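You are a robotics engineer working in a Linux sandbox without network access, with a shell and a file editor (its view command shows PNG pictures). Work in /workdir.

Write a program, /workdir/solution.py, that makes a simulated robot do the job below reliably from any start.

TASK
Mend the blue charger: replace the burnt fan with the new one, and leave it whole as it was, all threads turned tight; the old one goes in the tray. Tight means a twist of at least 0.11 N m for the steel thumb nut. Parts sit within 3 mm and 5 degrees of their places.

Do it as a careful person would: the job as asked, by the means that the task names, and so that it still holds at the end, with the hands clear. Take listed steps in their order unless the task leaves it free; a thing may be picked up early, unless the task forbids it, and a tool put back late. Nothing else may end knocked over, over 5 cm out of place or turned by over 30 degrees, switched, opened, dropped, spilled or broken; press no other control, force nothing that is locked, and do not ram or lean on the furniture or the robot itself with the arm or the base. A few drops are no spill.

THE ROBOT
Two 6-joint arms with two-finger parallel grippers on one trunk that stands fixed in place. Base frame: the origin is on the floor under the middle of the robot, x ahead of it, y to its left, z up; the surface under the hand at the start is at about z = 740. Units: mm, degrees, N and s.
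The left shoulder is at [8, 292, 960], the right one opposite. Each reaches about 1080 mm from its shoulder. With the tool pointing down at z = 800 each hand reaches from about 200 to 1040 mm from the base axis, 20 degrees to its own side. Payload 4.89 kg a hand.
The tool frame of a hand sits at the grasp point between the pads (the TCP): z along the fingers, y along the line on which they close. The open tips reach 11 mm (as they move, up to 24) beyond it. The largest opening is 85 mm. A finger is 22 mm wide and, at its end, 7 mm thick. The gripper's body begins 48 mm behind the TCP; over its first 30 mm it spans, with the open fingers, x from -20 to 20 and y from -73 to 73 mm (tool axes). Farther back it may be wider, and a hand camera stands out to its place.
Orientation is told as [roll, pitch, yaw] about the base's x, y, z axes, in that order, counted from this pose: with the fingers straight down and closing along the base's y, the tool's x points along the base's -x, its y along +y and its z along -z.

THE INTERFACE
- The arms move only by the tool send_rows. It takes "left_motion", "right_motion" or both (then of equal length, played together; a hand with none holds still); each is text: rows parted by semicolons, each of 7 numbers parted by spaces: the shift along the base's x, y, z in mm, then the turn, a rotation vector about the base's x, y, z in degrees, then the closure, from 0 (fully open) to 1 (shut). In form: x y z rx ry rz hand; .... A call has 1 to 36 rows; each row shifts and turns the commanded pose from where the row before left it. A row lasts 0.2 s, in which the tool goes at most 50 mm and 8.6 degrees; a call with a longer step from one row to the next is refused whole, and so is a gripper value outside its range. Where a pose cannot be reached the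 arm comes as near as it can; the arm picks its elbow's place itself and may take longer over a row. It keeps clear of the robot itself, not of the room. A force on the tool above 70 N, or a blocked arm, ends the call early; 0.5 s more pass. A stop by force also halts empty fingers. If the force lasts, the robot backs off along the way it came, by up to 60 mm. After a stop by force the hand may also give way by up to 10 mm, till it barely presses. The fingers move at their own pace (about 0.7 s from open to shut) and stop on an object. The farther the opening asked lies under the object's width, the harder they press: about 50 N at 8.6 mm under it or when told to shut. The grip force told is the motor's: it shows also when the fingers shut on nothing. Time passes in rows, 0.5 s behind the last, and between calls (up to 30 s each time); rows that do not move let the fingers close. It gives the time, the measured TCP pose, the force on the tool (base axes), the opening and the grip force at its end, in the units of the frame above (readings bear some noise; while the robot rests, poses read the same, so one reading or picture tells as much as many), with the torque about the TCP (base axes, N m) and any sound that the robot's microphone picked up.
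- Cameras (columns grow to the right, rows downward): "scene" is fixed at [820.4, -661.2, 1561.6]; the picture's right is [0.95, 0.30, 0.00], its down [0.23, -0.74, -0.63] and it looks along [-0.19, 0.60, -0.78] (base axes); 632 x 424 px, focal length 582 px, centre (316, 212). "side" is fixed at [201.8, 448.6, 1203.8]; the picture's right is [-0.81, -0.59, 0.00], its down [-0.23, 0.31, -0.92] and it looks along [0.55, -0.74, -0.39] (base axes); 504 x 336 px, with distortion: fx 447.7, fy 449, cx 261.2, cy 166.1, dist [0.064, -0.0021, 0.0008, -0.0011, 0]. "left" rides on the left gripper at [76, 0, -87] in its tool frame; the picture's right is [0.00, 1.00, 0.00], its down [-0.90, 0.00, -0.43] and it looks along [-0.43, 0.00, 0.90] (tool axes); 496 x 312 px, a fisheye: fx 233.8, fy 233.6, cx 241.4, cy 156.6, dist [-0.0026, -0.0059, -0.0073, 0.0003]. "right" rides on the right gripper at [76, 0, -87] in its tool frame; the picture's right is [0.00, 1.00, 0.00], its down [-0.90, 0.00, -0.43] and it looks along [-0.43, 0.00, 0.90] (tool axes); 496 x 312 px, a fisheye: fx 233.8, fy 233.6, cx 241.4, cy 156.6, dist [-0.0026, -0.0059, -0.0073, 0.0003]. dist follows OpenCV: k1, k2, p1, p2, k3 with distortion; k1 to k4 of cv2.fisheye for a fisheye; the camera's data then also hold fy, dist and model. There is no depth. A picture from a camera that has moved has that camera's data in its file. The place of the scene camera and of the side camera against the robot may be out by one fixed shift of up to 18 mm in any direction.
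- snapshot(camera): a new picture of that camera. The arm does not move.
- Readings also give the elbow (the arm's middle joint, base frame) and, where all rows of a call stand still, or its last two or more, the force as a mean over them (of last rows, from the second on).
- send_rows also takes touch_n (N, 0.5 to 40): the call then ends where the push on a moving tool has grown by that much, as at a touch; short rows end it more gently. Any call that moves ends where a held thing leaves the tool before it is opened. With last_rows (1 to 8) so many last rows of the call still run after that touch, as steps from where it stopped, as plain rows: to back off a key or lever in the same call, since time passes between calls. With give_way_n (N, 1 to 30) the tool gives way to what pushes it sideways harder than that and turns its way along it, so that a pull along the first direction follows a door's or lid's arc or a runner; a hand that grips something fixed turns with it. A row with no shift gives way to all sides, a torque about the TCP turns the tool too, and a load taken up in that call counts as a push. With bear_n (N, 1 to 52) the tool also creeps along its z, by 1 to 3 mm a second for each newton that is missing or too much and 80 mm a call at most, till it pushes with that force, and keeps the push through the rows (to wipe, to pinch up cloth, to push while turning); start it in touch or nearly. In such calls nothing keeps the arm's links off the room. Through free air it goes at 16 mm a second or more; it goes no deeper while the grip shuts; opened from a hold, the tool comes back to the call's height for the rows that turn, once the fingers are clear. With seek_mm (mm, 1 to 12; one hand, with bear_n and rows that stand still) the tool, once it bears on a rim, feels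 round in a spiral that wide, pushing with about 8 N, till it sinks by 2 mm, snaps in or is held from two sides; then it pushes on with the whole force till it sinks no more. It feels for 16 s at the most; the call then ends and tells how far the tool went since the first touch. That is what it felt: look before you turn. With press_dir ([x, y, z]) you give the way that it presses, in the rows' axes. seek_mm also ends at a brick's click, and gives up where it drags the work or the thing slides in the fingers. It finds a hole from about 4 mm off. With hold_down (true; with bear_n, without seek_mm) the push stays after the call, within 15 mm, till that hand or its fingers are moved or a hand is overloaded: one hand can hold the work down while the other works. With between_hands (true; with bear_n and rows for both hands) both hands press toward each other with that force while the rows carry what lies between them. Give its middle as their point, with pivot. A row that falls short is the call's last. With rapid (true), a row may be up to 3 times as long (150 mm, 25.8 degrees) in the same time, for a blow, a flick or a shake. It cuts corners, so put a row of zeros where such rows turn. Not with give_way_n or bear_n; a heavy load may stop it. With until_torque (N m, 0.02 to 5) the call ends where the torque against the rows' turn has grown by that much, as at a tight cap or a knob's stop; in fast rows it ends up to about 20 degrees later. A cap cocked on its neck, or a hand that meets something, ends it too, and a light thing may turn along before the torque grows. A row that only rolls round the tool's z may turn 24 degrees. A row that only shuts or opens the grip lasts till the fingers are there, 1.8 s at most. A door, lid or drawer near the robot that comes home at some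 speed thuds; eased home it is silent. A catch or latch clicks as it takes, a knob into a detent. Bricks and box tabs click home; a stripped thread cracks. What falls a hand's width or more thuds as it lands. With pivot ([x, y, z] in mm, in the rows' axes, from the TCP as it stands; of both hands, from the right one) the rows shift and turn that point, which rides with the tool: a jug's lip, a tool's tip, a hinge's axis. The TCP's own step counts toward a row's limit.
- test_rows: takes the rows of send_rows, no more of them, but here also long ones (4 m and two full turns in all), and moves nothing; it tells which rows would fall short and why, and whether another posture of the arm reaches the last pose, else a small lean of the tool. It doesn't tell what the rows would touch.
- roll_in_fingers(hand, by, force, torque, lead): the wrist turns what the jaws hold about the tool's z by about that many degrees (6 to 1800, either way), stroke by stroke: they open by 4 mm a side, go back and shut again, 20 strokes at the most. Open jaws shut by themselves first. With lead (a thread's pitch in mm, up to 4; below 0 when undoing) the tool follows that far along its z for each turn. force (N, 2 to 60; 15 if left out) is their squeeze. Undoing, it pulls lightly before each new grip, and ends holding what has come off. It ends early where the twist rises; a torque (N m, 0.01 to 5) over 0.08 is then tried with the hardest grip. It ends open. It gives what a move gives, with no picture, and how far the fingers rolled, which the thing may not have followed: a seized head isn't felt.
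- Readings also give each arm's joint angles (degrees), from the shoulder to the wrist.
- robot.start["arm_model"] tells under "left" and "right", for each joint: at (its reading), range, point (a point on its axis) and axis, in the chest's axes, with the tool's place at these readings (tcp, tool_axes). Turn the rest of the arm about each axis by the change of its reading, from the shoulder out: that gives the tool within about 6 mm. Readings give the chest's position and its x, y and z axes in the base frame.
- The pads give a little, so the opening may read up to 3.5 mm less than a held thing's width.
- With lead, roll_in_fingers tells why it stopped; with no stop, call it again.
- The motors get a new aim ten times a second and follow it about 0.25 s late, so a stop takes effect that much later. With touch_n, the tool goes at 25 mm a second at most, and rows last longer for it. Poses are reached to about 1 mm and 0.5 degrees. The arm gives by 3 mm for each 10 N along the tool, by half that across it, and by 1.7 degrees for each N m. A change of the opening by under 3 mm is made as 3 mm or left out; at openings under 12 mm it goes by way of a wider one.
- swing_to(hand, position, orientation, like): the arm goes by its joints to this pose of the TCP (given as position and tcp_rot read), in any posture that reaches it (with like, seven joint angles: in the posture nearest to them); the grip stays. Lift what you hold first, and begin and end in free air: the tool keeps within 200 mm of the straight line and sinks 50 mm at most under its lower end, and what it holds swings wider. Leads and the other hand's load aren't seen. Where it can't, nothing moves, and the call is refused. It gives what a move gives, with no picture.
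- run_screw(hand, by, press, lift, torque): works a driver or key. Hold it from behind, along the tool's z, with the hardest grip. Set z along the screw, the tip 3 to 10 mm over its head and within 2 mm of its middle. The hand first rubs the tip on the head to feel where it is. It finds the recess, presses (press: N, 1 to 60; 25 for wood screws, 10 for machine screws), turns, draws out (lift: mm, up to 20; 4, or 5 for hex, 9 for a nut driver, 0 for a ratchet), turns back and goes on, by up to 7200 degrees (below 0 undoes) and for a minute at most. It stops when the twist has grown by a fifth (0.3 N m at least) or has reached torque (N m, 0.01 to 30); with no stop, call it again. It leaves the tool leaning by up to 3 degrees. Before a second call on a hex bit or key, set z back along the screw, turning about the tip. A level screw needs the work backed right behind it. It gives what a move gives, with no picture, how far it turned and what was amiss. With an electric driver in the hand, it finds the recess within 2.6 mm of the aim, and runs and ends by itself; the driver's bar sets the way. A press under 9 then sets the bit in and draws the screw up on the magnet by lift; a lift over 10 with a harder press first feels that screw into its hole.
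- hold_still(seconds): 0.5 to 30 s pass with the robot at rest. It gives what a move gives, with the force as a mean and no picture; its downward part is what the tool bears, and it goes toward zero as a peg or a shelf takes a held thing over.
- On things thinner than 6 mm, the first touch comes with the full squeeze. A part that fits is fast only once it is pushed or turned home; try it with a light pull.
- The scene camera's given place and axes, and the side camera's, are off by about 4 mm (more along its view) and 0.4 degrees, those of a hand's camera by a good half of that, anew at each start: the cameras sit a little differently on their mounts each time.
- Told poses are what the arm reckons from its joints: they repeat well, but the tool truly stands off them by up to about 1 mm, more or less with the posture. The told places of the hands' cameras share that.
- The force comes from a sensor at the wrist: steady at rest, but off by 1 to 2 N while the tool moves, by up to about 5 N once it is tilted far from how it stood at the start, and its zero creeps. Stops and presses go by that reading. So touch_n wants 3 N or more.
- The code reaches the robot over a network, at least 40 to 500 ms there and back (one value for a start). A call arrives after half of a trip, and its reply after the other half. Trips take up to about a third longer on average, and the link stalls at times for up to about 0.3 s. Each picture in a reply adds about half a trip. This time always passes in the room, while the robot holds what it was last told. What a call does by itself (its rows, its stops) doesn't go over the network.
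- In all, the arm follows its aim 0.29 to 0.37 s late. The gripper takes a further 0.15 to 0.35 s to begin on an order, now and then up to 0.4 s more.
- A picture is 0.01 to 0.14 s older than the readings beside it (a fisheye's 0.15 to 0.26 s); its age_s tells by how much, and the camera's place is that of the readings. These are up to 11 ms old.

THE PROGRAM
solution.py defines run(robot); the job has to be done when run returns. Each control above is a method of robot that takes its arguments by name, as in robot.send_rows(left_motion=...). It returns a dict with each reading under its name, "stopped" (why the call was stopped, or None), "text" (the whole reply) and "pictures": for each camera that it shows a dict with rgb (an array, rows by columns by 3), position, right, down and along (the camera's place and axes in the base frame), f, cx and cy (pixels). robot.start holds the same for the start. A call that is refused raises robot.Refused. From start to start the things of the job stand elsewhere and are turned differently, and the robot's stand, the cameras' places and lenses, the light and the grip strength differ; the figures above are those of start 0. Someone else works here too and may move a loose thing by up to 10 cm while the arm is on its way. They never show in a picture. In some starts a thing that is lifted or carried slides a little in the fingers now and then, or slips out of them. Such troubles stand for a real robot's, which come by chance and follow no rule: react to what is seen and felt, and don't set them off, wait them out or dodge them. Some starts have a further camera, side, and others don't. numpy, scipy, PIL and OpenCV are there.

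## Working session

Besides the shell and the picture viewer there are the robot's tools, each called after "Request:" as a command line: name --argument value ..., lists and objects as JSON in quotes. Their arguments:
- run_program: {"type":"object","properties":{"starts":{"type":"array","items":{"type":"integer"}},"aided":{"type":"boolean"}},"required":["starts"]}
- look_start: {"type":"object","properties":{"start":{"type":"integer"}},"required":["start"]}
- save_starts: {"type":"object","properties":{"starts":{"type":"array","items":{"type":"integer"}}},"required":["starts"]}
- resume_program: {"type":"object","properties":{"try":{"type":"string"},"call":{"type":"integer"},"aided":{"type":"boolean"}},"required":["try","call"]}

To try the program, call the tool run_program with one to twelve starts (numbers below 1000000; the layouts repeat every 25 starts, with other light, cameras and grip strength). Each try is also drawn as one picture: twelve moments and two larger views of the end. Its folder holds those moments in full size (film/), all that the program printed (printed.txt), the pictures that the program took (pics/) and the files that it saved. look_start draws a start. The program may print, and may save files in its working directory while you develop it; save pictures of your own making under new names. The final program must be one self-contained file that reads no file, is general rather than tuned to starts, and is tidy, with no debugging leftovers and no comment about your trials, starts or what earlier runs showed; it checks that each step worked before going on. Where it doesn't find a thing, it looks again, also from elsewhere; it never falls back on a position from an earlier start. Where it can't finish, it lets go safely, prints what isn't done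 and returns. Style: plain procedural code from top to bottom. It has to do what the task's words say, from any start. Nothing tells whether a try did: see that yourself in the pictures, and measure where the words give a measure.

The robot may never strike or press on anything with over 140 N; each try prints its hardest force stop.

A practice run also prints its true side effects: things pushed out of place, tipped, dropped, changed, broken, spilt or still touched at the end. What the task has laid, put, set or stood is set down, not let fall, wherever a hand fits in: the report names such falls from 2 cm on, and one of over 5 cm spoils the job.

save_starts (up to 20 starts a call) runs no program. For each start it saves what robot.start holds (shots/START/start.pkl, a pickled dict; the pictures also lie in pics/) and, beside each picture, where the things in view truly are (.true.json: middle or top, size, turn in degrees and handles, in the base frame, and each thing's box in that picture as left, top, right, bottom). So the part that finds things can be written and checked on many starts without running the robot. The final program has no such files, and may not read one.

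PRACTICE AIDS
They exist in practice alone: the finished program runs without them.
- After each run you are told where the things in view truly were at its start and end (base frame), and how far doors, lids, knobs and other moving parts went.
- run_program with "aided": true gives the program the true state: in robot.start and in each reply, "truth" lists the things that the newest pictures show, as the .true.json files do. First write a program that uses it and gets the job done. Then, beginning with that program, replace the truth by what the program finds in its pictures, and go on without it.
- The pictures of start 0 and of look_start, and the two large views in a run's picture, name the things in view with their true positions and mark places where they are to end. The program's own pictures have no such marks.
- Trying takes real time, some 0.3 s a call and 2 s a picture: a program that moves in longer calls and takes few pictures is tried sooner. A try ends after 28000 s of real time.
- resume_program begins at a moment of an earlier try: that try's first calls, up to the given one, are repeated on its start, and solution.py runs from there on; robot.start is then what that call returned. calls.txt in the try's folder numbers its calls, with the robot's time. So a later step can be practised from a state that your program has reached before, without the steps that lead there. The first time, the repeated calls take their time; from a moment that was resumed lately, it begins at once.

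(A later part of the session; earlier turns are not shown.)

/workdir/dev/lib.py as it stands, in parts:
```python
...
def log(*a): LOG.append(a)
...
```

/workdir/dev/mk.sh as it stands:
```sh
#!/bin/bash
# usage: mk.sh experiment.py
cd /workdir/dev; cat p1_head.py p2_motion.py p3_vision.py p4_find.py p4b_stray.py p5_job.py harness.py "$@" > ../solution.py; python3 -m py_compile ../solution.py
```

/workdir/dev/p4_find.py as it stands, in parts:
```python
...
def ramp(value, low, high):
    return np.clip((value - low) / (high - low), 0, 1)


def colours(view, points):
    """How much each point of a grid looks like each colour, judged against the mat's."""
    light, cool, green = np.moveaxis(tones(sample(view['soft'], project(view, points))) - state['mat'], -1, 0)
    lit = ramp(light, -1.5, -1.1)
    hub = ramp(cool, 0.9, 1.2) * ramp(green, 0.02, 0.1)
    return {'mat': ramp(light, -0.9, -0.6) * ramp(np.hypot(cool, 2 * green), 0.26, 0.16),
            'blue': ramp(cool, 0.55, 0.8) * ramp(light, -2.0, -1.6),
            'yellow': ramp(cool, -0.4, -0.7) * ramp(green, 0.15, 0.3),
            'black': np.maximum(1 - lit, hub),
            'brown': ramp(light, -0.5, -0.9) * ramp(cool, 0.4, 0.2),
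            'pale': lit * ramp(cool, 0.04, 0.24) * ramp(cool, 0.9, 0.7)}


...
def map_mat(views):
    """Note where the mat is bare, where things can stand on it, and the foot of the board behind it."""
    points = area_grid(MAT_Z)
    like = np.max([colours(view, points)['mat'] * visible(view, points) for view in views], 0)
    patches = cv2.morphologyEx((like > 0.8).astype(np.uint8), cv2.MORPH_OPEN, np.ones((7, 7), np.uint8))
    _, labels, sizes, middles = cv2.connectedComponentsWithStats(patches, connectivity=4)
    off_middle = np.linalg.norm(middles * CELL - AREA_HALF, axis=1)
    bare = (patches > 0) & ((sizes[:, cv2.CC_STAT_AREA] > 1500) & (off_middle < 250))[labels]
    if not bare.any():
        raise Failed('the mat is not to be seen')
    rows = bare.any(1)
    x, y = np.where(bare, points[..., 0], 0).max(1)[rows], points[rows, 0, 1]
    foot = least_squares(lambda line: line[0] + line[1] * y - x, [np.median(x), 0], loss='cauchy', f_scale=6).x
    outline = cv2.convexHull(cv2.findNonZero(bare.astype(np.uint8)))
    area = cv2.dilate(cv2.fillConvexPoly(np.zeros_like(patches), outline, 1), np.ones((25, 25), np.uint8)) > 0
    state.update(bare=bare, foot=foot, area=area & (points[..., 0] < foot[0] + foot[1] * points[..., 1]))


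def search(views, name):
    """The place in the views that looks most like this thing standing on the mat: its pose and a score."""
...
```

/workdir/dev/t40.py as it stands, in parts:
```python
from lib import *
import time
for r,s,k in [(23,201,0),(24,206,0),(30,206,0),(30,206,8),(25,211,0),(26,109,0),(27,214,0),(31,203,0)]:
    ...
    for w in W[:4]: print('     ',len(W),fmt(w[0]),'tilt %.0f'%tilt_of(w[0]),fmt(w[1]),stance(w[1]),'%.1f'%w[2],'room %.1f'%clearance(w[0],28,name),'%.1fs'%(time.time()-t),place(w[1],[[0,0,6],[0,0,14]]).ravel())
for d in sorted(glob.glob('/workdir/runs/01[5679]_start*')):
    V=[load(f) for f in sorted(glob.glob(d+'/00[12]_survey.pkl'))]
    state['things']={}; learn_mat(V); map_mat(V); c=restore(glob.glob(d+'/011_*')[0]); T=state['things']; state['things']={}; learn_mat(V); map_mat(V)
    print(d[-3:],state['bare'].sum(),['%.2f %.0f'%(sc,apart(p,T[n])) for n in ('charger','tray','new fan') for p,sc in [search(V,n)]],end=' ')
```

```bash
cd /workdir/dev; cat p5_job.py
```

```text
# ---------------------------------------------------------------- taking and holding

GRIP_DEPTH = {'old fan': 26.0, 'new fan': 26.0, 'cover': 19.0, 'filter': 19.0, 'guard': 19.0, 'nut': 25.5}
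LEAN_BACK, LEAN_OVER = -32.0, 62.0


def open_width(name):
    return breadth(name) + 12


def seat(name):
    """The pose that a part has in the whole charger."""
    return compose(state['things']['charger'], flat_pose(*STUDS.get(name, (0, 0)), SEAT_Z[kind(name)] - DECK_Z, 0))


def grip_on(name, part, angle=0):
    """The hand's pose for gripping an upright part, turned against it by an angle."""
    return turned(raised(part, GRIP_DEPTH[kind(name)]), angle)


def grip_angles(name):
    """The turns against a loose part at which it may be gripped. The cover, gripped crosswise, gets squared up."""
    return {'nut': range(0, 360, 30), 'cover': (90, 270)}.get(kind(name), range(0, 360, 180 if 'fan' in name else 90))


def lowest(name, pose):
    """The height of a part's lowest point."""
    return place(pose, corners(name))[:, 2].min()


def hand_for(target):
    """The hand's pose that brings the held part to a target, with its lowest point at the target's height."""
    hand = within_reach(compose(target, inverse(state['grip'])))
    part = compose(hand, state['grip'])
    return hand[0] + np.r_[(target[0] - part[0])[:2], target[0][2] - lowest(state['held'], part)], hand[1]


def shut_on(robot, name):
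    set_fingers(robot, 0)
    if not -4 < state['width'] - breadth(name) < 2.5:
        raise Failed('the fingers missed the %s' % name)


def grasp(robot, name, hand, above):
    """Lower the open fingers round a part from so far above, and shut them."""
    line_up(robot, raised(hand, above))
    if feel(robot, aim_at_height(hand[0][2] + state['aim'][0][2] - state['hand'][0][2]), 3, 5):
        raise Failed('the fingers met something beside the %s' % name)
    shut_on(robot, name)


def forget(name):
    """Note that a part is no longer where it was."""
    state['things'].pop(name, None)
    for key in ('stack', 'nuts', 'done'):
        state[key] = [other for other in state[key] if other not in members(name)]


def hold(name, grip):
    forget(name)
    state.update(held=name, grip=grip)


def draw_up(robot, by):
    """Go up, at first so far with a light pull only."""
    if feel(robot, raised(state['aim'], by), 3, 25):
        raise Failed('something holds the hand down')
    rise(robot)


def release(robot):
    name, state['held'] = state['held'], None
    set_fingers(robot, open_width(name))


def filter_shows(view, cover):
    """Whether the white wall of the filter shows under the guard."""
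    walls = [max((turned(cover, angle) for angle in range(0, 360, 90)), key=lambda pose: local(pose, view['pose'][0])[0])]
    tone = [np.median(tones(sample(view['soft'], project(view, place(walls[0], [[(30, y, z) for y in range(-20, 21, 4)]]))))[0], 0) - state['mat'] for z in (14.5, 5, -5)]
    log('walls', *tone)
    return True


def measure_grip(robot):
    """See how the held part sits in the fingers now. Gives the view."""
    name, hand, view = state['held'], state['hand'], look(robot)
    model, boxes, view['boxes'] = HELD_MODELS[kind(name)], view['boxes'], []
    quarter = 90 * round(yaw_of(state['grip']) / 90)
    pose = compose(hand, flat_pose(state['grip'][0][0] * (kind(name) == 'nut'), 0, -GRIP_DEPTH[kind(name)], 0))
    if kind(name) == 'nut':
        pose, score = best_match([view], model, pose, [0, 0, np.arange(-9, 5, 0.5), 0, 0, 0])
        pose, share = fit_edges(view, model, pose, [0, 0.3, 1, 0, 0, 0], reaches=(2, 2))
    else:
        pose, score = best_match([view], model, pose, [range(-8, 9), [-0.8, 0, 0.8], range(-16, 5), 0, range(-12, 13, 3), 0])
        pose, share = fit_edges(view, model, pose, [2, 1, 2, 0.5, 3, 1])
        grip = relative(hand, pose)
        if tilt_of(grip) < 1.2:
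            pose, share = fit_edges(view, model, compose(hand, flat_pose(*grip[0], yaw_of(grip))), [2, 1, 2, 0, 0, 1])
    log('grip', name, relative(hand, pose), tilt_of(relative(hand, pose)), score, share)
    if score < 0.6 or share < 0.3:
        raise Failed('the %s does not sit right in the fingers' % name)
    state['grip'] = turned(relative(hand, pose), quarter)
    if name == 'cover' and not filter_shows(view, pose):
        raise Failed('the filter is gone from under the guard')
    view['boxes'] = boxes
    return view


def check_unmoved(view, name):
    """Make sure that a thing stands where it stood. Gives its pose in this view."""
    pose = measure(view, name, state['things'][name])
    if pose is None or apart(pose, state['things'][name]) > 3.5:
        raise Failed('the %s has moved' % name)
    return pose


def pick_up(robot, name):
    """Pick a loose part up, with a grip that also suits its place on the charger."""
    def worth(angle):
        at_seat = 0 if kind(name) == 'nut' else merit(grip_on(name, seat(name), angle), breadth(name), 'charger')
        return merit(grip_on(name, state['things'][name], angle), open_width(name), name) + at_seat

    if 'fan' in name:
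        find_fan(robot, name)
    angle = max(grip_angles(name), key=worth)
    set_fingers(robot, open_width(name))
    travel(robot, raised(grip_on(name, state['things'][name], angle), height(name) + 20))
    part = check_unmoved(look(robot), name)
    grasp(robot, name, grip_on(name, part, angle), height(name) + 8)
    grip = relative(state['hand'], part)
    hold(name, flat_pose(grip[0][0], 0, grip[0][2], 0 if kind(name) == 'nut' else -angle))
    rise(robot)


def lift_off(robot, name):
    """Draw the topmost part up off the studs."""
    angle = max((0, 180), key=lambda angle: merit(grip_on(name, seat(name), angle), open_width(name), 'charger'))
    find_studs(robot, yaw_of(seat(name)) + angle)
    part = seat(name)
    set_fingers(robot, open_width(name))
    travel(robot, raised(grip_on(name, part, angle), STUD_Z - part[0][2] + 15))
    check_unmoved(look(robot), 'charger')
    grasp(robot, name, grip_on(name, part, angle), height(name) + 8)
    hold(name, relative(grip_on(name, part, angle), part))
    draw_up(robot, STUD_Z + 6 - part[0][2])


def regrip(robot, nut, wrist):
    """Open, turn the wrist back to this angle, and shut on the nut again, with the finger tips clear of the guard."""
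    set_fingers(robot, breadth(nut) + 9)
    z = max(state['hand'][0][2], grip_on(nut, seat(nut))[0][2] + 0.8)
    if z > state['hand'][0][2] + 1:
        move(robot, raised(state['aim'], z - state['hand'][0][2]))
    roll(robot, state['wrist'] - wrist, 23.5)
    settle(robot, within_reach(flat_pose(*seat(nut)[0][:2], z, yaw_of(state['hand']))), 0.5)
    shut_on(robot, nut)


def comes_free(robot):
    """Pull lightly at the gripped nut. If its thread holds it, go back."""
    before = state['aim']
    held_fast = feel(robot, raised(before, 10), 1, 4)
    log('pull', held_fast)
    if held_fast:
        move(robot, before)
    return not held_fast


def unscrew(robot, nut):
    """Turn a nut off its stud, stroke by stroke, and lift it."""
    find_studs(robot, yaw_of(with_wrist(seat(nut), WRIST_LIMIT)))
    hand = with_wrist(grip_on(nut, seat(nut)), WRIST_LIMIT)
    set_fingers(robot, open_width(nut))
    travel(robot, raised(hand, 25))
    check_unmoved(look(robot), 'charger')
    grasp(robot, nut, hand, 22)
    for stroke in range(14):
        if stroke:
            regrip(robot, nut, WRIST_LIMIT)
        roll(robot, state['wrist'] + WRIST_LIMIT, 20 if stroke else 10, PITCH * (stroke < 7))
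        if stroke >= 6 and comes_free(robot):
            hold(nut, flat_pose(0, 0, -GRIP_DEPTH['nut'], 0))
            rise(robot)
            return
    raise Failed('the %s does not come off' % nut)


def stance(grip):
    """How nearly upright a part gripped so can be stood on the mat: its tilt, and the hand's pitch for that."""
    upright = math.degrees(math.atan2(-grip[1][0, 2], grip[1][2, 2]))
    tilt = next(tilt for tilt in (0, 90, -90, 180) if LEAN_BACK <= wrap(upright + tilt) <= LEAN_OVER + 10 * (tilt == 0))
    return abs(tilt), min(wrap(upright + tilt), LEAN_OVER)


def any_grips(name):
    """Ways to grip a part however it lies, as deep as lets the tips pass neither the surface under it now
    nor the mat when it is stood again. Each is the hand's pose, the grip and how good a hold it gives."""
    tip, half = tip_reach(breadth(name) - 3), breadth(name) / 2
    tips = np.array([(x, y, -tip) for x in (-11, 11) for y in (-half - 8, half + 8)])
    gripped = [(x, 0, z) for x in range(-26, 27, 2) for z in (0, height(name))]
    if kind(name) == 'nut':
        gripped = [(0, 0, z) for z in range(6, 15)]
    for angle, pitch in itertools.product(grip_angles(name), range(-180, 180, 10)):
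        part, axes = turned(state['things'][name], angle), turn([0, -pitch, 0])
        tilt, lean = stance((None, axes))
        up_now, up_then = (part[1] @ axes.T)[2], turn([0, lean, 0])[2]
        for aside in np.linspace(-0.8 * half, 0.8 * half, 13) if up_now[2] > 0.74 else ():
            grip = [aside, 0, -tip] - axes[:, 2] * height(name) / 2, axes
            grip = raised(grip, min(12, *(((tips @ up).min() - (place(grip, corners(name)) @ up).min() - gap) / up[2]
                                          for up, gap in ((up_now, 0.5), (up_then, -5 if tilt else -1)))))
            x, _, z = place(grip, gripped).T
            covered, hand = np.minimum(11 - np.abs(x), z + tip).max(), compose(part, inverse(grip))
            if covered > 2:
                yield hand, grip, 3 * min(covered, 7) - 0.5 * tilt - 0.1 * (tilt_of(hand) + abs(lean) + abs(aside))


def fetch(robot, name):
    """Pick up a part that lies amiss, in a grip that brings it nearer to upright. A grip that failed counts less."""
    def worth(way):
        tried = sum(apart(way[0], hand) < 12 and np.linalg.norm(turn_of(way[0][1] @ hand[1].T)) < 25 for hand in state['tried'])
        return way[2] + merit(way[0], open_width(name), name) - 20 * tried

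    hand, grip, _ = max(any_grips(name), key=worth, default=(None, None, None))
    if hand is None:
        raise Failed('the %s offers no grip' % name)
    log('fetch', name, hand, tilt_of(hand), grip, stance(grip), _, clearance(hand, open_width(name), name))
    state['tried'].append(hand)
    above = place(state['things'][name], corners(name))[:, 2].max() + 32 - hand[0][2]
    set_fingers(robot, open_width(name))
    travel(robot, raised(hand, above + 10))
    grasp(robot, name, hand, above)
    hold(name, grip)
    draw_up(robot, 25)


# ---------------------------------------------------------------- putting down

def set_down(robot, target):
    """Lower the held part till it stands at the target, and let go. A stray part is set down by touch alone."""
    name = state['held']
    travel(robot, raised(hand_for(target), free_height() - hand_for(target)[0][2]))
    if not state['astray']:
        measure_grip(robot)
    hand = hand_for(target)
    go(robot, raised(hand, free_height() - hand[0][2]))
    touched = feel(robot, raised(hand, 14), 5, 7) or feel(robot, raised(hand, -14), 1.5, 3.5)
    if not state['astray']:
        measure_grip(robot)
    part = compose(state['hand'], state['grip'])
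    log('down', name, touched, part, lowest(name, part))
    if not touched or abs(lowest(name, part) - target[0][2]) > (13 if state['astray'] else 5):
        raise Failed('the %s did not come to stand' % name)
    release(robot)
    state['things'][name] = flat_pose(*part[0][:2], target[0][2], yaw_of(part))
    rise(robot)


def park(robot, name):
    """Stand the held part on a free piece of the mat near the charger. A steep lean goes to the arm's right."""
    points, free, lean = area_grid(MAT_Z), state['bare'].copy(), stance(state['grip'])[1]
    for other, pose in state['things'].items():
        if other != name:
            outside = np.abs(local(flat_pose(*pose[0], yaw_of(pose)), points)[..., :2]) - BOXES[kind(other)][1][:2]
            free &= outside.max(-1) > (20 if other == 'new fan' or other in state['astray'] else 8)
    room = CELL * cv2.distanceTransform(free.astype(np.uint8), cv2.DIST_L2, 5)
    from_charger, from_shoulder = (np.linalg.norm((points - point)[..., :2], axis=-1)
                                   for point in (state['things']['charger'][0], state['shoulder']))
    worth = 1.5 * np.minimum(room, 42 + breadth(name) / 2) - 0.1 * from_charger - 0.3 * np.maximum(0, from_shoulder - 820)
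    spots = sorted(zip(worth[::4, ::4][free[::4, ::4]], points[::4, ::4][free[::4, ::4]]), key=lambda spot: -spot[0])
    choices = []
    for value, spot in spots[:600 if lean > 35 else 30]:
        for wrist in (90,) if lean > 35 else range(-150, 151, 20):
            target = spot, pitched(with_wrist(flat_pose(*spot, 0), wrist), lean)[1] @ state['grip'][1]
            choices.append((value + merit(hand_for(target), open_width(name), name), target))
    if not choices:
        raise Failed('there is no room on the mat')
    target = max(choices, key=lambda choice: choice[0])[1]
    log('park', name, target, lean, clearance(hand_for(target), open_width(name), name))
    state['bare'] &= np.linalg.norm((points - target[0])[..., :2], axis=-1) > 12
    set_down(robot, target)


def check_in_tray(robot, name):
    find(robot, 'tray')
    find(robot, name)
    if np.abs(local(state['things']['tray'], state['things'][name][0])[:2]).max() > 28:
        raise Failed('the %s is not in the tray' % name)


def put_in_tray(robot, name):
    """Set the held fan down in the middle of the tray, with the fingers along its longer side."""
    find(robot, 'tray')
    floor = raised(state['things']['tray'], TRAY_Z - MAT_Z)
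    target = max((compose(turned(floor, angle), flat_pose(-4.5, 0, 0, 0)) for angle in (0, 180)),
                 key=lambda pose: merit(hand_for(pose), open_width(name), 'tray'))
    set_down(robot, target)
    check_in_tray(robot, name)
    state['done'].append(name)


def onto_studs(robot, target, depth):
    """Bring the held part over the studs' tips, and lower it onto them by this depth."""
    over = raised(target, STUD_Z + 4.5 - target[0][2])
    travel(robot, raised(hand_for(over), 14))
    check_unmoved(measure_grip(robot), 'charger')
    line_up(robot, hand_for(over))
    start = state['hand'][0][2]
    touched = feel(robot, raised(state['aim'], -4.5 - depth), 1.2, 3)
    log('tips', touched, start - state['hand'][0][2] - 4.5)
    return touched


def seek_studs(robot):
    send(robot, [np.zeros(6)] * 2, bear_n=8, seek_mm=3)
    state['aim'] = state['hand']
    log('seek', state['hand'])


def held_height(robot):
    measure_grip(robot)
    return compose(state['hand'], state['grip'])[0][2]


def on_studs(robot, name):
    """Look whether a part sits on the studs, on top of what is known to be there."""
    if kind(name) != 'nut':
        view = find(robot, 'charger')
        return fit_stack(view, name)[1] > max(0.65, fit_stack(view, state['stack'][-1] if state['stack'] else None)[1])
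    view = find_studs(robot, yaw_of(state['things']['charger']))
    near = (-0.7, 0, 0.7)
    pose, score = best_match([view], LOOSE_MODELS['nut'], seat(name), [near, near, np.arange(-1, 7, 0.5), 0, 0, 0])
    log('nut there', name, relative(state['things']['charger'], pose), score)
    return score > 0.6


def slide_on(robot, name):
    """Slide the held part down the studs, press it home and let go."""
    find_studs(robot, yaw_of(seat(name)) - yaw_of(state['grip']))
    if onto_studs(robot, seat(name), 7) and feel(robot, raised(state['aim'], -6), 1, 7):
        seek_studs(robot)
    home = SEAT_Z[name] - state['grip'][0][2]
    if state['hand'][0][2] > home + 4:
        feel(robot, aim_at_height(home + 2), 2.5, 8)
    touched = feel(robot, aim_at_height(home - 8), 1, 12 if name == 'new fan' else 6)
    view, near, part = look(robot), np.arange(-2, 2.1, 0.5), compose(state['hand'], state['grip'])
    view['boxes'] = []
    yaw = yaw_of(part) + wrap(yaw_of(seat(name)) - yaw_of(part), 90)
    pose, score = best_match([view], STACK_MODELS[name], flat_pose(*part[0][:2], DECK_Z, yaw),
                             [near, near, np.arange(-2, 12, 0.5), 0, 0, (-0.7, 0, 0.7)])
    log('home', name, touched, state['hand'][0][2] - home, pose[0][2] - DECK_Z, score)
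    if not touched or score < 0.6 or pose[0][2] > DECK_Z + 2.5:
        raise Failed('the %s did not go home' % name)
    release(robot)
    rise(robot)
    if not on_studs(robot, name):
        raise Failed('the %s does not sit on the studs' % name)
    state['stack'] += members(name)


def screw_on(robot, nut):
    """Set the held nut on its stud, turn it down and make it tight."""
    find_studs(robot, yaw_of(with_wrist(seat(nut), -WRIST_LIMIT)))
    touched = onto_studs(robot, with_wrist(seat(nut), -WRIST_LIMIT), 10)
    if touched and held_height(robot) > STUD_Z - 2:
        seek_studs(robot)
    z = held_height(robot)
    log('nut on', touched, z)
    if not touched or not SEAT_Z['nut'] + 1.5 < z < STUD_Z - 1.5:
        raise Failed('the %s did not find its stud' % nut)
    state['held'] = None
    state['nuts'].append(nut)
    move(robot, raised(state['aim'], -1))
    total = 0
    for stroke in range(12):
        if stroke:
            regrip(robot, nut, -WRIST_LIMIT)
        before = state['wrist']
        seated = roll(robot, before - WRIST_LIMIT, 20 if total < 1500 else 12, PITCH, until_torque=0.09)
        total += state['wrist'] - before
        log('stroke', total, seated)
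        if seated:
            break
        if stroke == 1 and comes_free(robot):
            hold(nut, flat_pose(0, 0, -GRIP_DEPTH['nut'], 0))
            raise Failed('the thread of the %s did not catch' % nut)
    if not seated or total < 1000:
        raise Failed('the %s did not run down its thread' % nut)
    tighten(robot, nut)
    set_fingers(robot, open_width(nut))
    rise(robot)
    state['done'].append(nut)


def tighten(robot, nut):
    """Turn a seated nut till a fresh grip meets well over the twist asked for at once."""
    for _ in range(8):
        regrip(robot, nut, 0)
        stopped = roll(robot, -100, 3, until_torque=0.22)
        log('tighten', stopped, state['wrist'])
        regrip(robot, nut, 0)
        firm = roll(robot, -16, 2, until_torque=0.14)
        log('firm', firm, state['wrist'])
        if firm:
            roll(robot, -12, 2)
            return
    raise Failed('the %s does not get tight' % nut)


# ---------------------------------------------------------------- the job

TASKS = {
    'old fan': (put_in_tray, 'put the burnt fan in the tray'),
    'new fan': (slide_on, 'fit the new fan'),
    'filter': (slide_on, 'put the filter back'),
    'guard': (slide_on, 'put the guard back'),
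    'nut 1': (screw_on, 'screw the first nut tight'),
    'nut 2': (screw_on, 'screw the second nut tight'),
}
MOVES, MISHAPS = 150, 16


def unfinished():
    """The parts that are not yet where they are to end, in the order of the work."""
    fitted = [] if 'old fan' in state['stack'] else state['stack']
    return [name for name in TASKS if name not in fitted + state['done']]


def next_part():
    """The part that the work asks for next, or None if all are in place."""
    if 'old fan' in state['stack']:
        top = (state['stack'] + state['nuts'][::-1])[-1]
        return 'cover' if top == 'guard' else top
    name = next(iter(unfinished()), None)
    return 'cover' if name == 'filter' and 'cover' in (state['held'], *state['things']) else name


def recover(robot, name):
    """After a mishap with a part, get the hand clear. The part is astray till it is seen again."""
    state['aim'] = state['hand']
    if state['held'] and not is_gripped(state['held']):
        state['held'] = None
    if state['held'] == 'cover':
        state.update(held='guard', grip=compose(state['grip'], flat_pose(0, 0, height('filter'), 0)))
    last_seen = state['things'].get(name, flat_pose(*state['hand'][0][:2], MAT_Z, 0))
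    forget(name)
    for part in members(name):
        state['astray'].add(part)
        state['things'][part] = last_seen
    if not state['held']:
        set_fingers(robot, min(FULLY_OPEN, state['width'] + 12))
    draw_up(robot, np.clip(STUD_Z + 40 - state['hand'][0][2], 1, 60))


def gather(robot):
    """See where a stray part is: on the studs, upright on the mat with room to grip it, or else to be fetched."""
    astray = state['astray']
    for name in ('cover', *TASKS):
        comes_next = SEAT_Z[kind(name)] == DECK_Z + sum(height(part) for part in state['stack'])
        if astray.issuperset(members(name)) and comes_next and on_studs(robot, name):
            for part in members(name):
                forget(part)
                astray.remove(part)
                state['nuts' if part in STUDS else 'stack'].append(part)
    astray -= {'old fan', 'new fan'}
    if not astray:
        return
    name = locate(robot)
    pose = state['things'][name]
    flat = flat_pose(*pose[0][:2], MAT_Z, yaw_of(pose))
    room = max(clearance(grip_on(name, flat, angle), open_width(name), name) for angle in grip_angles(name))
    if tilt_of(pose) < 4 and pose[0][2] < MAT_Z + 2.5 and room > 2:
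        state['things'][name] = flat
        astray.remove(name)
    else:
        fetch(robot, name)


def advance(robot, name):
    """Do the next move with this part."""
    if state['held'] and (state['astray'] or name != next_part()):
        park(robot, name)
    elif state['held']:
        TASKS[members(name)[0]][0](robot, name)
    elif state['astray']:
        gather(robot)
    elif name in state['nuts']:
        unscrew(robot, name)
    elif members(name)[0] in state['stack']:
        lift_off(robot, name)
    else:
        pick_up(robot, name)


def mend(robot):
    """Go on move by move, and after a mishap from how things then stand, till a last look finds all in place."""
    name, upset, mishaps = None, False, 0
    for _ in range(MOVES):
        try:
            if upset:
                recover(robot, name)
                upset = False
            name = state['held'] or min(state['astray'], default=None) or next_part()
            log('NEXT', name, state['held'], state['astray'])
            if name:
                advance(robot, name)
                continue
            for name in STUDS:
                if not on_studs(robot, name):
                    raise Failed('the %s is not on its stud' % name)
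            name = 'old fan'
            check_in_tray(robot, name)
            return
        except (Failed, robot.Refused) as trouble:
            print('Mishap: %s.' % trouble)
            upset, mishaps = True, mishaps + 1
            if mishaps == MISHAPS:
                break
    raise Failed('too much went wrong')


def let_go(robot):
    """Set down what the hand holds, and get clear of the work."""
    state['aim'] = state['hand']
    if state['held'] and is_gripped(state['held']):
        state['astray'].add(state['held'])
        try:
            park(robot, state['held'])
        except (Failed, robot.Refused):
            state['held'] = None
            feel(robot, aim_at_height(MAT_Z + 12), 2, 4)
    state['held'] = None
    set_fingers(robot, min(FULLY_OPEN, state['width'] + 12))
    move(robot, within_reach(aim_at_height(max(state['aim'][0][2], 1000))))


def run(robot):
    start = robot.start
    state.clear()
    state.update(opening=FULLY_OPEN, mount=np.zeros(6), held=None, things={}, astray=set(), tried=[],
                 stack=['old fan', 'filter', 'guard'], nuts=list(STUDS), done=[],
                 shoulder=start['chest position'] + np.array(start['arm_model']['right']['point'][0]) @ start['chest axes'])
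    note(start)
    try:
        park_left_arm(robot)
        survey(robot)
        calibrate(robot)
        mend(robot)
        print('Done: the new fan is in, both nuts are tight and the burnt fan is in the tray.')
    except (Failed, Missing, robot.Refused) as trouble:
        print('Stopped: %s. Not done: %s.' % (trouble, ', '.join(TASKS[name][1] for name in unfinished()) or 'the last check'))
    let_go(robot)
```

```bash
cd /workdir/dev; diff old2/p4_find.py p4_find.py | head -220
```

```text
10,12c10
<     'filter': ('pale', 8, range(0, 90, 6)),
<     'guard': ('pale', 7, range(0, 90, 6)),
<     'nut': ('pale', 12, [0]),
---
>     'nut': ('pale', 11, [0]),
31c29
<     return {'mat': lit * ramp(np.hypot(cool, 2 * green), 0.26, 0.16),
---
>     return {'mat': ramp(light, -0.9, -0.6) * ramp(np.hypot(cool, 2 * green), 0.26, 0.16),
74,75c72,73
< def search(view, name, z):
<     """The place in a picture that looks most like this thing standing at height z: its pose and a score."""
---
> def search(views, name):
>     """The place in the views that looks most like this thing standing on the mat: its pose and a score."""
77c75
<     half = np.array(BOXES[kind(name)][1][:2])
---
>     half, z = np.array(BOXES[kind(name)][1][:2]), MAT_Z - BOXES[kind(name)][0][2]
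79,81c77,80
<     seen = visible(view, points)
<     found = colours(view, points)
<     like, mat = (found[colour] * seen).astype(np.float32), (found['mat'] * seen).astype(np.float32)
---
>     seen = np.array([visible(view, points) for view in views])
>     found = [colours(view, points) for view in views]
>     like, mat = ((np.sum([each[key] for each in found] * seen, 0) / np.maximum(seen.sum(0), 1)).astype(np.float32)
>                  for key in (colour, 'mat'))
83c82
<         if other != name and LOOKS[kind(other)][0] == colour:
---
>         if kind(name) == 'nut' and other not in state['astray'] and other not in ('charger', 'tray'):
110,114c109,117
<     """The least distance from the hand's fingers, body and camera to the board and the things."""
<     side = opening / 2
<     outline = [(11, side + 8, -tip_reach(opening)), (12, side + 12, 5), (15, side + 27, 30), (20, 73, 48), (20, 35, 48)]
<     outline = [(a * x, b * y, z) for x, y, z in outline for a in (-1, 1) for b in (-1, 1)]
<     points = place(hand, outline + [(x, y, 62) for x in (-55, -80, -105) for y in (-28, 0, 28)])
---
>     """The least distance from the fingers, the hand, its camera and the wrist to the board and the things."""
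>     side, tip = opening / 2, tip_reach(opening)
>     outline = [(11, side, -tip), (11, side + 8, -tip), (12, side + 12, 5), (15, side + 27, 30), (20, 73, 48), (20, 35, 48)]
>     outline = [(a * x, b * y, z) for x, y, z in outline for a in (-1, 0, 1) for b in (-1, 1)]
>     outline += [(x, y, 62) for x in (-55, -80, -105) for y in (-28, 0, 28)]
>     points = place(hand, outline + [(0, 0, z) for z in (110, 175, HAND_LENGTH)])
>     inward = (state['shoulder'] - points[-1]) * (1, 1, 0)
>     points = np.vstack([points, points[-1] + 100 * inward / np.linalg.norm(inward)])
>     radii = np.r_[np.zeros(len(outline)), 48, 55, 70, 70]
116c119
<     gaps = [(points[:, 2] - MAT_Z + BOARD_SLOPE * (foot - points[:, 0])).min() / math.hypot(1, BOARD_SLOPE)]
---
>     gaps = [(points[:, 2] - MAT_Z + BOARD_SLOPE * (foot - points[:, 0])) / math.hypot(1, BOARD_SLOPE)]
119c122,123
<         boxes.append((state['things']['charger'], (-33, -33, 0), (33, 33, 58)))
---
>         charger = state['things']['charger']
>         boxes += stack_boxes(charger) + [(charger, np.r_[stud, 0] - 5, np.r_[stud, 48] + 5) for stud in STUDS.values()]
123,124c127,128
<         gaps.append((np.linalg.norm(np.maximum(beyond, 0), axis=1) + np.minimum(beyond.max(1), 0)).min())
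<     return min(gaps)
---
>         gaps.append(np.linalg.norm(np.maximum(beyond, 0), axis=1) + np.minimum(beyond.max(1), 0))
>     return float(np.min(gaps - radii))
129,132c133,136
<     wrist = wrist_angle(within_reach(hand))
<     spin = wrist - state['wrist']
<     return (min(clearance(within_reach(hand), opening, spared), 25) - 0.3 * max(0, stretch(hand) - ARM_LENGTH)
<             - 0.02 * abs(spin) - 100 * (abs(wrist) > WRIST_LIMIT + 5))
---
>     reached = within_reach(hand)
>     wrist, room = wrist_angle(reached), clearance(reached, opening, spared)
>     return (min(room, 25) + 12 * min(room, 0) - 0.3 * max(0, stretch(hand) - ARM_LENGTH)
>             - 0.02 * abs(wrist - state['wrist']) - 100 * (abs(wrist) > WRIST_LIMIT + 5))
146c150
<     pose, score = best_match(view, model, guess, ranges, boxes)
---
>     pose, score = best_match([view], model, guess, ranges, boxes)
148c152
<         pose, score = max((pose, score), best_match(view, model, turned(guess, 90), ranges), key=lambda match: match[1])
---
>         pose, score = max((pose, score), best_match([view], model, turned(guess, 90), ranges), key=lambda match: match[1])
150,151c154,155
<         if best_match(view, LABEL, pose, [SHIFTS[4:-4], SHIFTS[4:-4], 0, 0, 0, 0], boxes)[1] < 0.55:
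<             pose, score = best_match(view, model, turned(guess, 180), ranges, boxes)
---
>         if best_match([view], LABEL, pose, [SHIFTS[4:-4], SHIFTS[4:-4], 0, 0, 0, 0], boxes)[1] < 0.55:
>             pose, score = best_match([view], model, turned(guess, 180), ranges, boxes)
180c184
<             pose, score = search(view, name, DECK_Z if name == 'charger' else MAT_Z)
---
>             pose, score = search([view], name)
198c202
<         pose, score = search(look(robot), name, DECK_Z if name == 'charger' else MAT_Z)
---
>         pose, score = search([look(robot)], name)
204,205c208
<         state['things'].pop(name, None)
<         raise Failed('the %s is not to be found' % name)
---
>         raise Missing('the %s is not to be found' % name)
234c237
<     _, score = best_match(view, STACK_MODELS[top], charger, [[-0.5, 0, 0.5], [-0.5, 0, 0.5], 0, 0, 0, 0], nuts)
---
>     _, score = best_match([view], STACK_MODELS[top], charger, [[-0.5, 0, 0.5], [-0.5, 0, 0.5], 0, 0, 0, 0], nuts)
240c243
<     """Find the charger as finely as its studs need it, with the hand at this yaw."""
---
>     """Find the charger as finely as its studs need it, with the hand at this yaw. Gives the view."""
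245a249
>     return view
256,257c260,261
<     for name, z in (('charger', DECK_Z), ('tray', MAT_Z), ('new fan', MAT_Z)):
<         pose, score = max((search(view, name, z) for view in views), key=lambda found: found[1])
---
>     for name in ('charger', 'tray', 'new fan'):
>         pose, score = search(views, name)
```

View /workdir/start0/pics/000_scene.png

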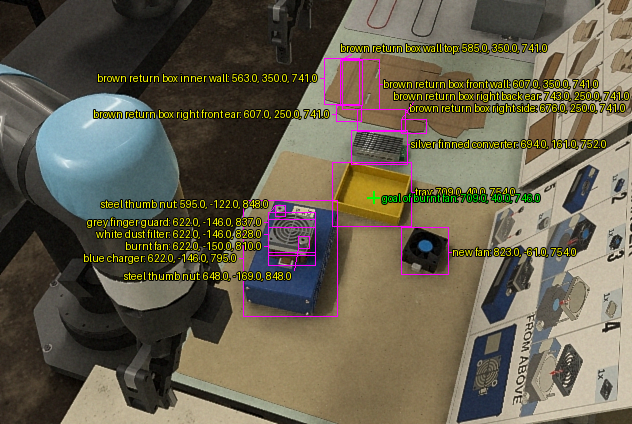

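```bash
cd /workdir/dev; python3 - <<'E'
s=open('p4_find.py').read()
s=s.replace("""    hub = ramp(cool, 0.9, 1.2) * ramp(green, 0.02, 0.1)
    return {'mat': ramp(light, -0.9, -0.6) * ramp(np.hypot(cool, 2 * green), 0.26, 0.16),
""","""    hub = ramp(cool, 0.9, 1.2) * ramp(green, 0.02, 0.1)
    tan = ramp(np.hypot(cool, 2 * green), 0.26, 0.16)
    return {'mat': tan * lit,
            'bare mat': tan * ramp(light, -0.9, -0.6),
""")
s=s.replace("colours(view, points)['mat'] * visible","colours(view, points)['bare mat'] * visible")
s=s.replace("""        pose, score = search(views, name)
        log('survey', name""","""        pose, score = max((search([view], name) for view in views), key=lambda found: found[1])
        log('survey', name""")
open('p4_find.py','w').write(s)
s=open('t40.py').read()
s=s.replace("for p,sc in [search(V,n)]],end=' ')","for p,sc in [max((search([v],n) for v in V),key=lambda f:f[1])]])")
open('t41.py','w').write("from lib import *\n"+s[s.index("for d in sorted"):])
open('t40.py','w').write(s[:s.index("for d in sorted")])
E
python3 t41.py; python3 t40.py
```

```text
100 23948 ['0.54 5', '0.58 0', '0.72 0']
105 21146 ['0.46 4', '0.52 0', '0.60 0']
124 26320 ['0.40 8', '0.71 0', '0.58 0']
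101 27166 ['0.46 5', '0.59 0', '0.59 0']
113 22632 ['0.44 4', '0.51 0', '0.63 0']
115 27220 ['0.46 3', '0.50 0', '0.65 0']
130 21239 ['0.46 4', '0.51 0', '0.52 0']
149 25811 ['0.41 11', '0.77 0', '0.57 0']
109 30058 ['0.46 5', '0.65 0', '0.46 0']
126 26726 ['0.47 8', '0.59 0', '0.56 0']
138 22737 ['0.44 4', '0.51 0', '0.57 0']
140 26895 ['0.49 5', '0.54 0', '0.67 0']
155 21588 ['0.44 7', '0.46 0', '0.60 0']
174 26368 ['0.39 5', '0.69 0', '0.63 0']
201 26945 ['0.47 6', '0.59 0', '0.56 0']
202 28024 ['0.47 8', '0.46 0', '0.72 0']
203 22573 ['0.41 5', '0.56 0', '0.61 0']
204 26319 ['0.50 2', '0.67 0', '0.57 0']
206 20123 ['0.44 9', '0.60 0', '0.47 0']
207 19855 ['0.51 1', '0.56 0', '0.58 0']
208 26405 ['0.49 7', '0.47 0', '0.71 0']
210 29068 ['0.50 4', '0.51 0', '0.63 0']
211 27950 ['0.46 4', '0.46 0', '0.61 0']
212 23908 ['0.52 4', '0.54 0', '0.61 0']
214 19472 ['0.41 7', '0.53 0', '0.44 0']
216 28006 ['0.51 4', '0.49 0', '0.57 0']
23 201 0 2.2s [('guard', '(690.9 -136.4 823.2 | -84.7)', 54), ('filter', '(657.5 -103.9 823.5 | -7.5)', 3)]
      148 (690.8 -147.8 855.4 | 16.6) tilt 36 slope 0.33 (18.6 0.0 -28.6 | 0.0) (0, -20.0) 12.5 room 17.1 0.1s
      148 (690.5 -148.1 856.3 | 12.6) tilt 28 slope 0.33 (14.0 0.0 -32.2 | 0.0) (0, -30.0) 12.0 room 16.6 0.1s
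24 206 0 1.5s [('guard', '(772.5 -242.5 741.9 | -105.2)', 0)]
30 206 0 0.8s []
30 206 8 0.3s [('filter', '(696.4 37.0 773.4 | -104.0)', 90)]
      171 (715.5 32.8 803.2 | 165.2) tilt 40 slope 0.02 (-4.2 0.0 -35.4 | 0.0) (0, 50.0) 11.2 room 1.4 0.1s
      171 (706.2 35.0 798.8 | 165.7) tilt 20 slope 0.02 (0.7 0.0 -27.3 | 0.0) (0, 62.0) 12.4 room -0.4 0.1s
25 211 0 1.6s [('guard', '(762.9 -207.8 742.8 | 60.2)', 1)]
26 109 0 2.4s [('guard', '(819.5 -42.3 833.7 | 133.4)', 1)]
      440 (814.1 -36.8 852.9 | 133.4) tilt 1 slope -0.01 (-8.0 0.0 -19.2 | 0.0) (0, 0.0) 20.1 room 5.8 0.2s
      440 (811.3 -33.9 852.9 | 133.4) tilt 1 slope -0.01 (-12.0 0.0 -19.1 | 0.0) (0, 0.0) 19.7 room 6.0 0.2s
27 214 0 1.6s [('guard', '(596.0 -65.2 750.6 | -3.1)', 179), ('filter', '(679.8 -178.3 822.7 | -107.1)', 2)]
      440 (590.0 -65.0 764.7 | -3.4) tilt 31 slope 0.01 (-2.0 0.0 -15.3 | 180.0) (90, 60.0) -37.9 room 25.5 0.2s
      440 (585.3 -64.7 764.7 | -3.4) tilt 31 slope 0.01 (2.0 0.0 -17.6 | 180.0) (90, 60.0) -38.1 room 24.7 0.2s
31 203 0 0.1s []
(647.5 -225.0 742.0 | 0.0) 0.6714040040969849
[('(648.5 -225.0 742.0 | 0.0)', 0.56), ('(647.5 -225.0 742.0 | 0.0)', 0.75), ('(647.5 -226.0 742.0 | 18.0)', 0.4)]
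      936 (655.1 -229.4 768.5 | 150.0) tilt 30 (1.4 0.0 -15.2 | 180.0) (90, 60.0) -44.5 room 43.7 0.6s [ -1.63   0.   -20.38  -5.63   0.   -27.3 ]
      936 (651.9 -232.6 768.5 | 120.0) tilt 30 (1.4 0.0 -15.2 | 180.0) (90, 60.0) -44.5 room 67.0 0.6s [ -1.63   0.   -20.38  -5.63   0.   -27.3 ]
      936 (647.5 -233.8 768.5 | 90.0) tilt 30 (1.4 0.0 -15.2 | 180.0) (90, 60.0) -44.5 room 94.3 0.6s [ -1.63   0.   -20.38  -5.63   0.   -27.3 ]
      936 (656.7 -230.3 768.3 | 150.0) tilt 40 (0.2 0.0 -16.2 | 180.0) (90, 50.0) -46.0 room 44.5 0.6s [ -3.62   0.   -20.83  -8.77   0.   -26.96]
(697.5 -30.0 742.0 | 0.0) 0.6117784380912781
[('(698.5 -28.0 742.0 | 0.0)', 0.3), ('(698.5 -28.0 742.0 | 0.0)', 0.32), ('(697.5 -31.0 742.0 | 90.0)', 0.46)]
      276 (697.5 -20.9 768.5 | -90.0) tilt 20 (9.8 0.0 -23.2 | 0.0) (0, 62.0) 7.1 room 24.8 0.2s [  4.14   0.   -21.16  -3.38   0.   -18.42]
      276 (697.5 -21.8 769.0 | -90.0) tilt 20 (8.7 0.0 -23.4 | 0.0) (0, 62.0) 6.5 room 25.4 0.2s [  3.07   0.   -21.38  -4.44   0.   -18.64]
      276 (697.5 -19.7 768.5 | -90.0) tilt 20 (10.8 0.0 -23.6 | 0.0) (0, 62.0) 5.8 room 24.8 0.2s [  5.21   0.   -21.55  -2.31   0.   -18.81]
      276 (697.5 -18.6 768.5 | -90.0) tilt 20 (11.9 0.0 -24.0 | 0.0) (0, 62.0) 4.6 room 24.5 0.2s [  6.27   0.   -21.93  -1.24   0.   -19.2 ]
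```

```bash
cd /workdir/dev; ./mk.sh; wc -l ../solution.py
```

```text
1593 ../solution.py
```

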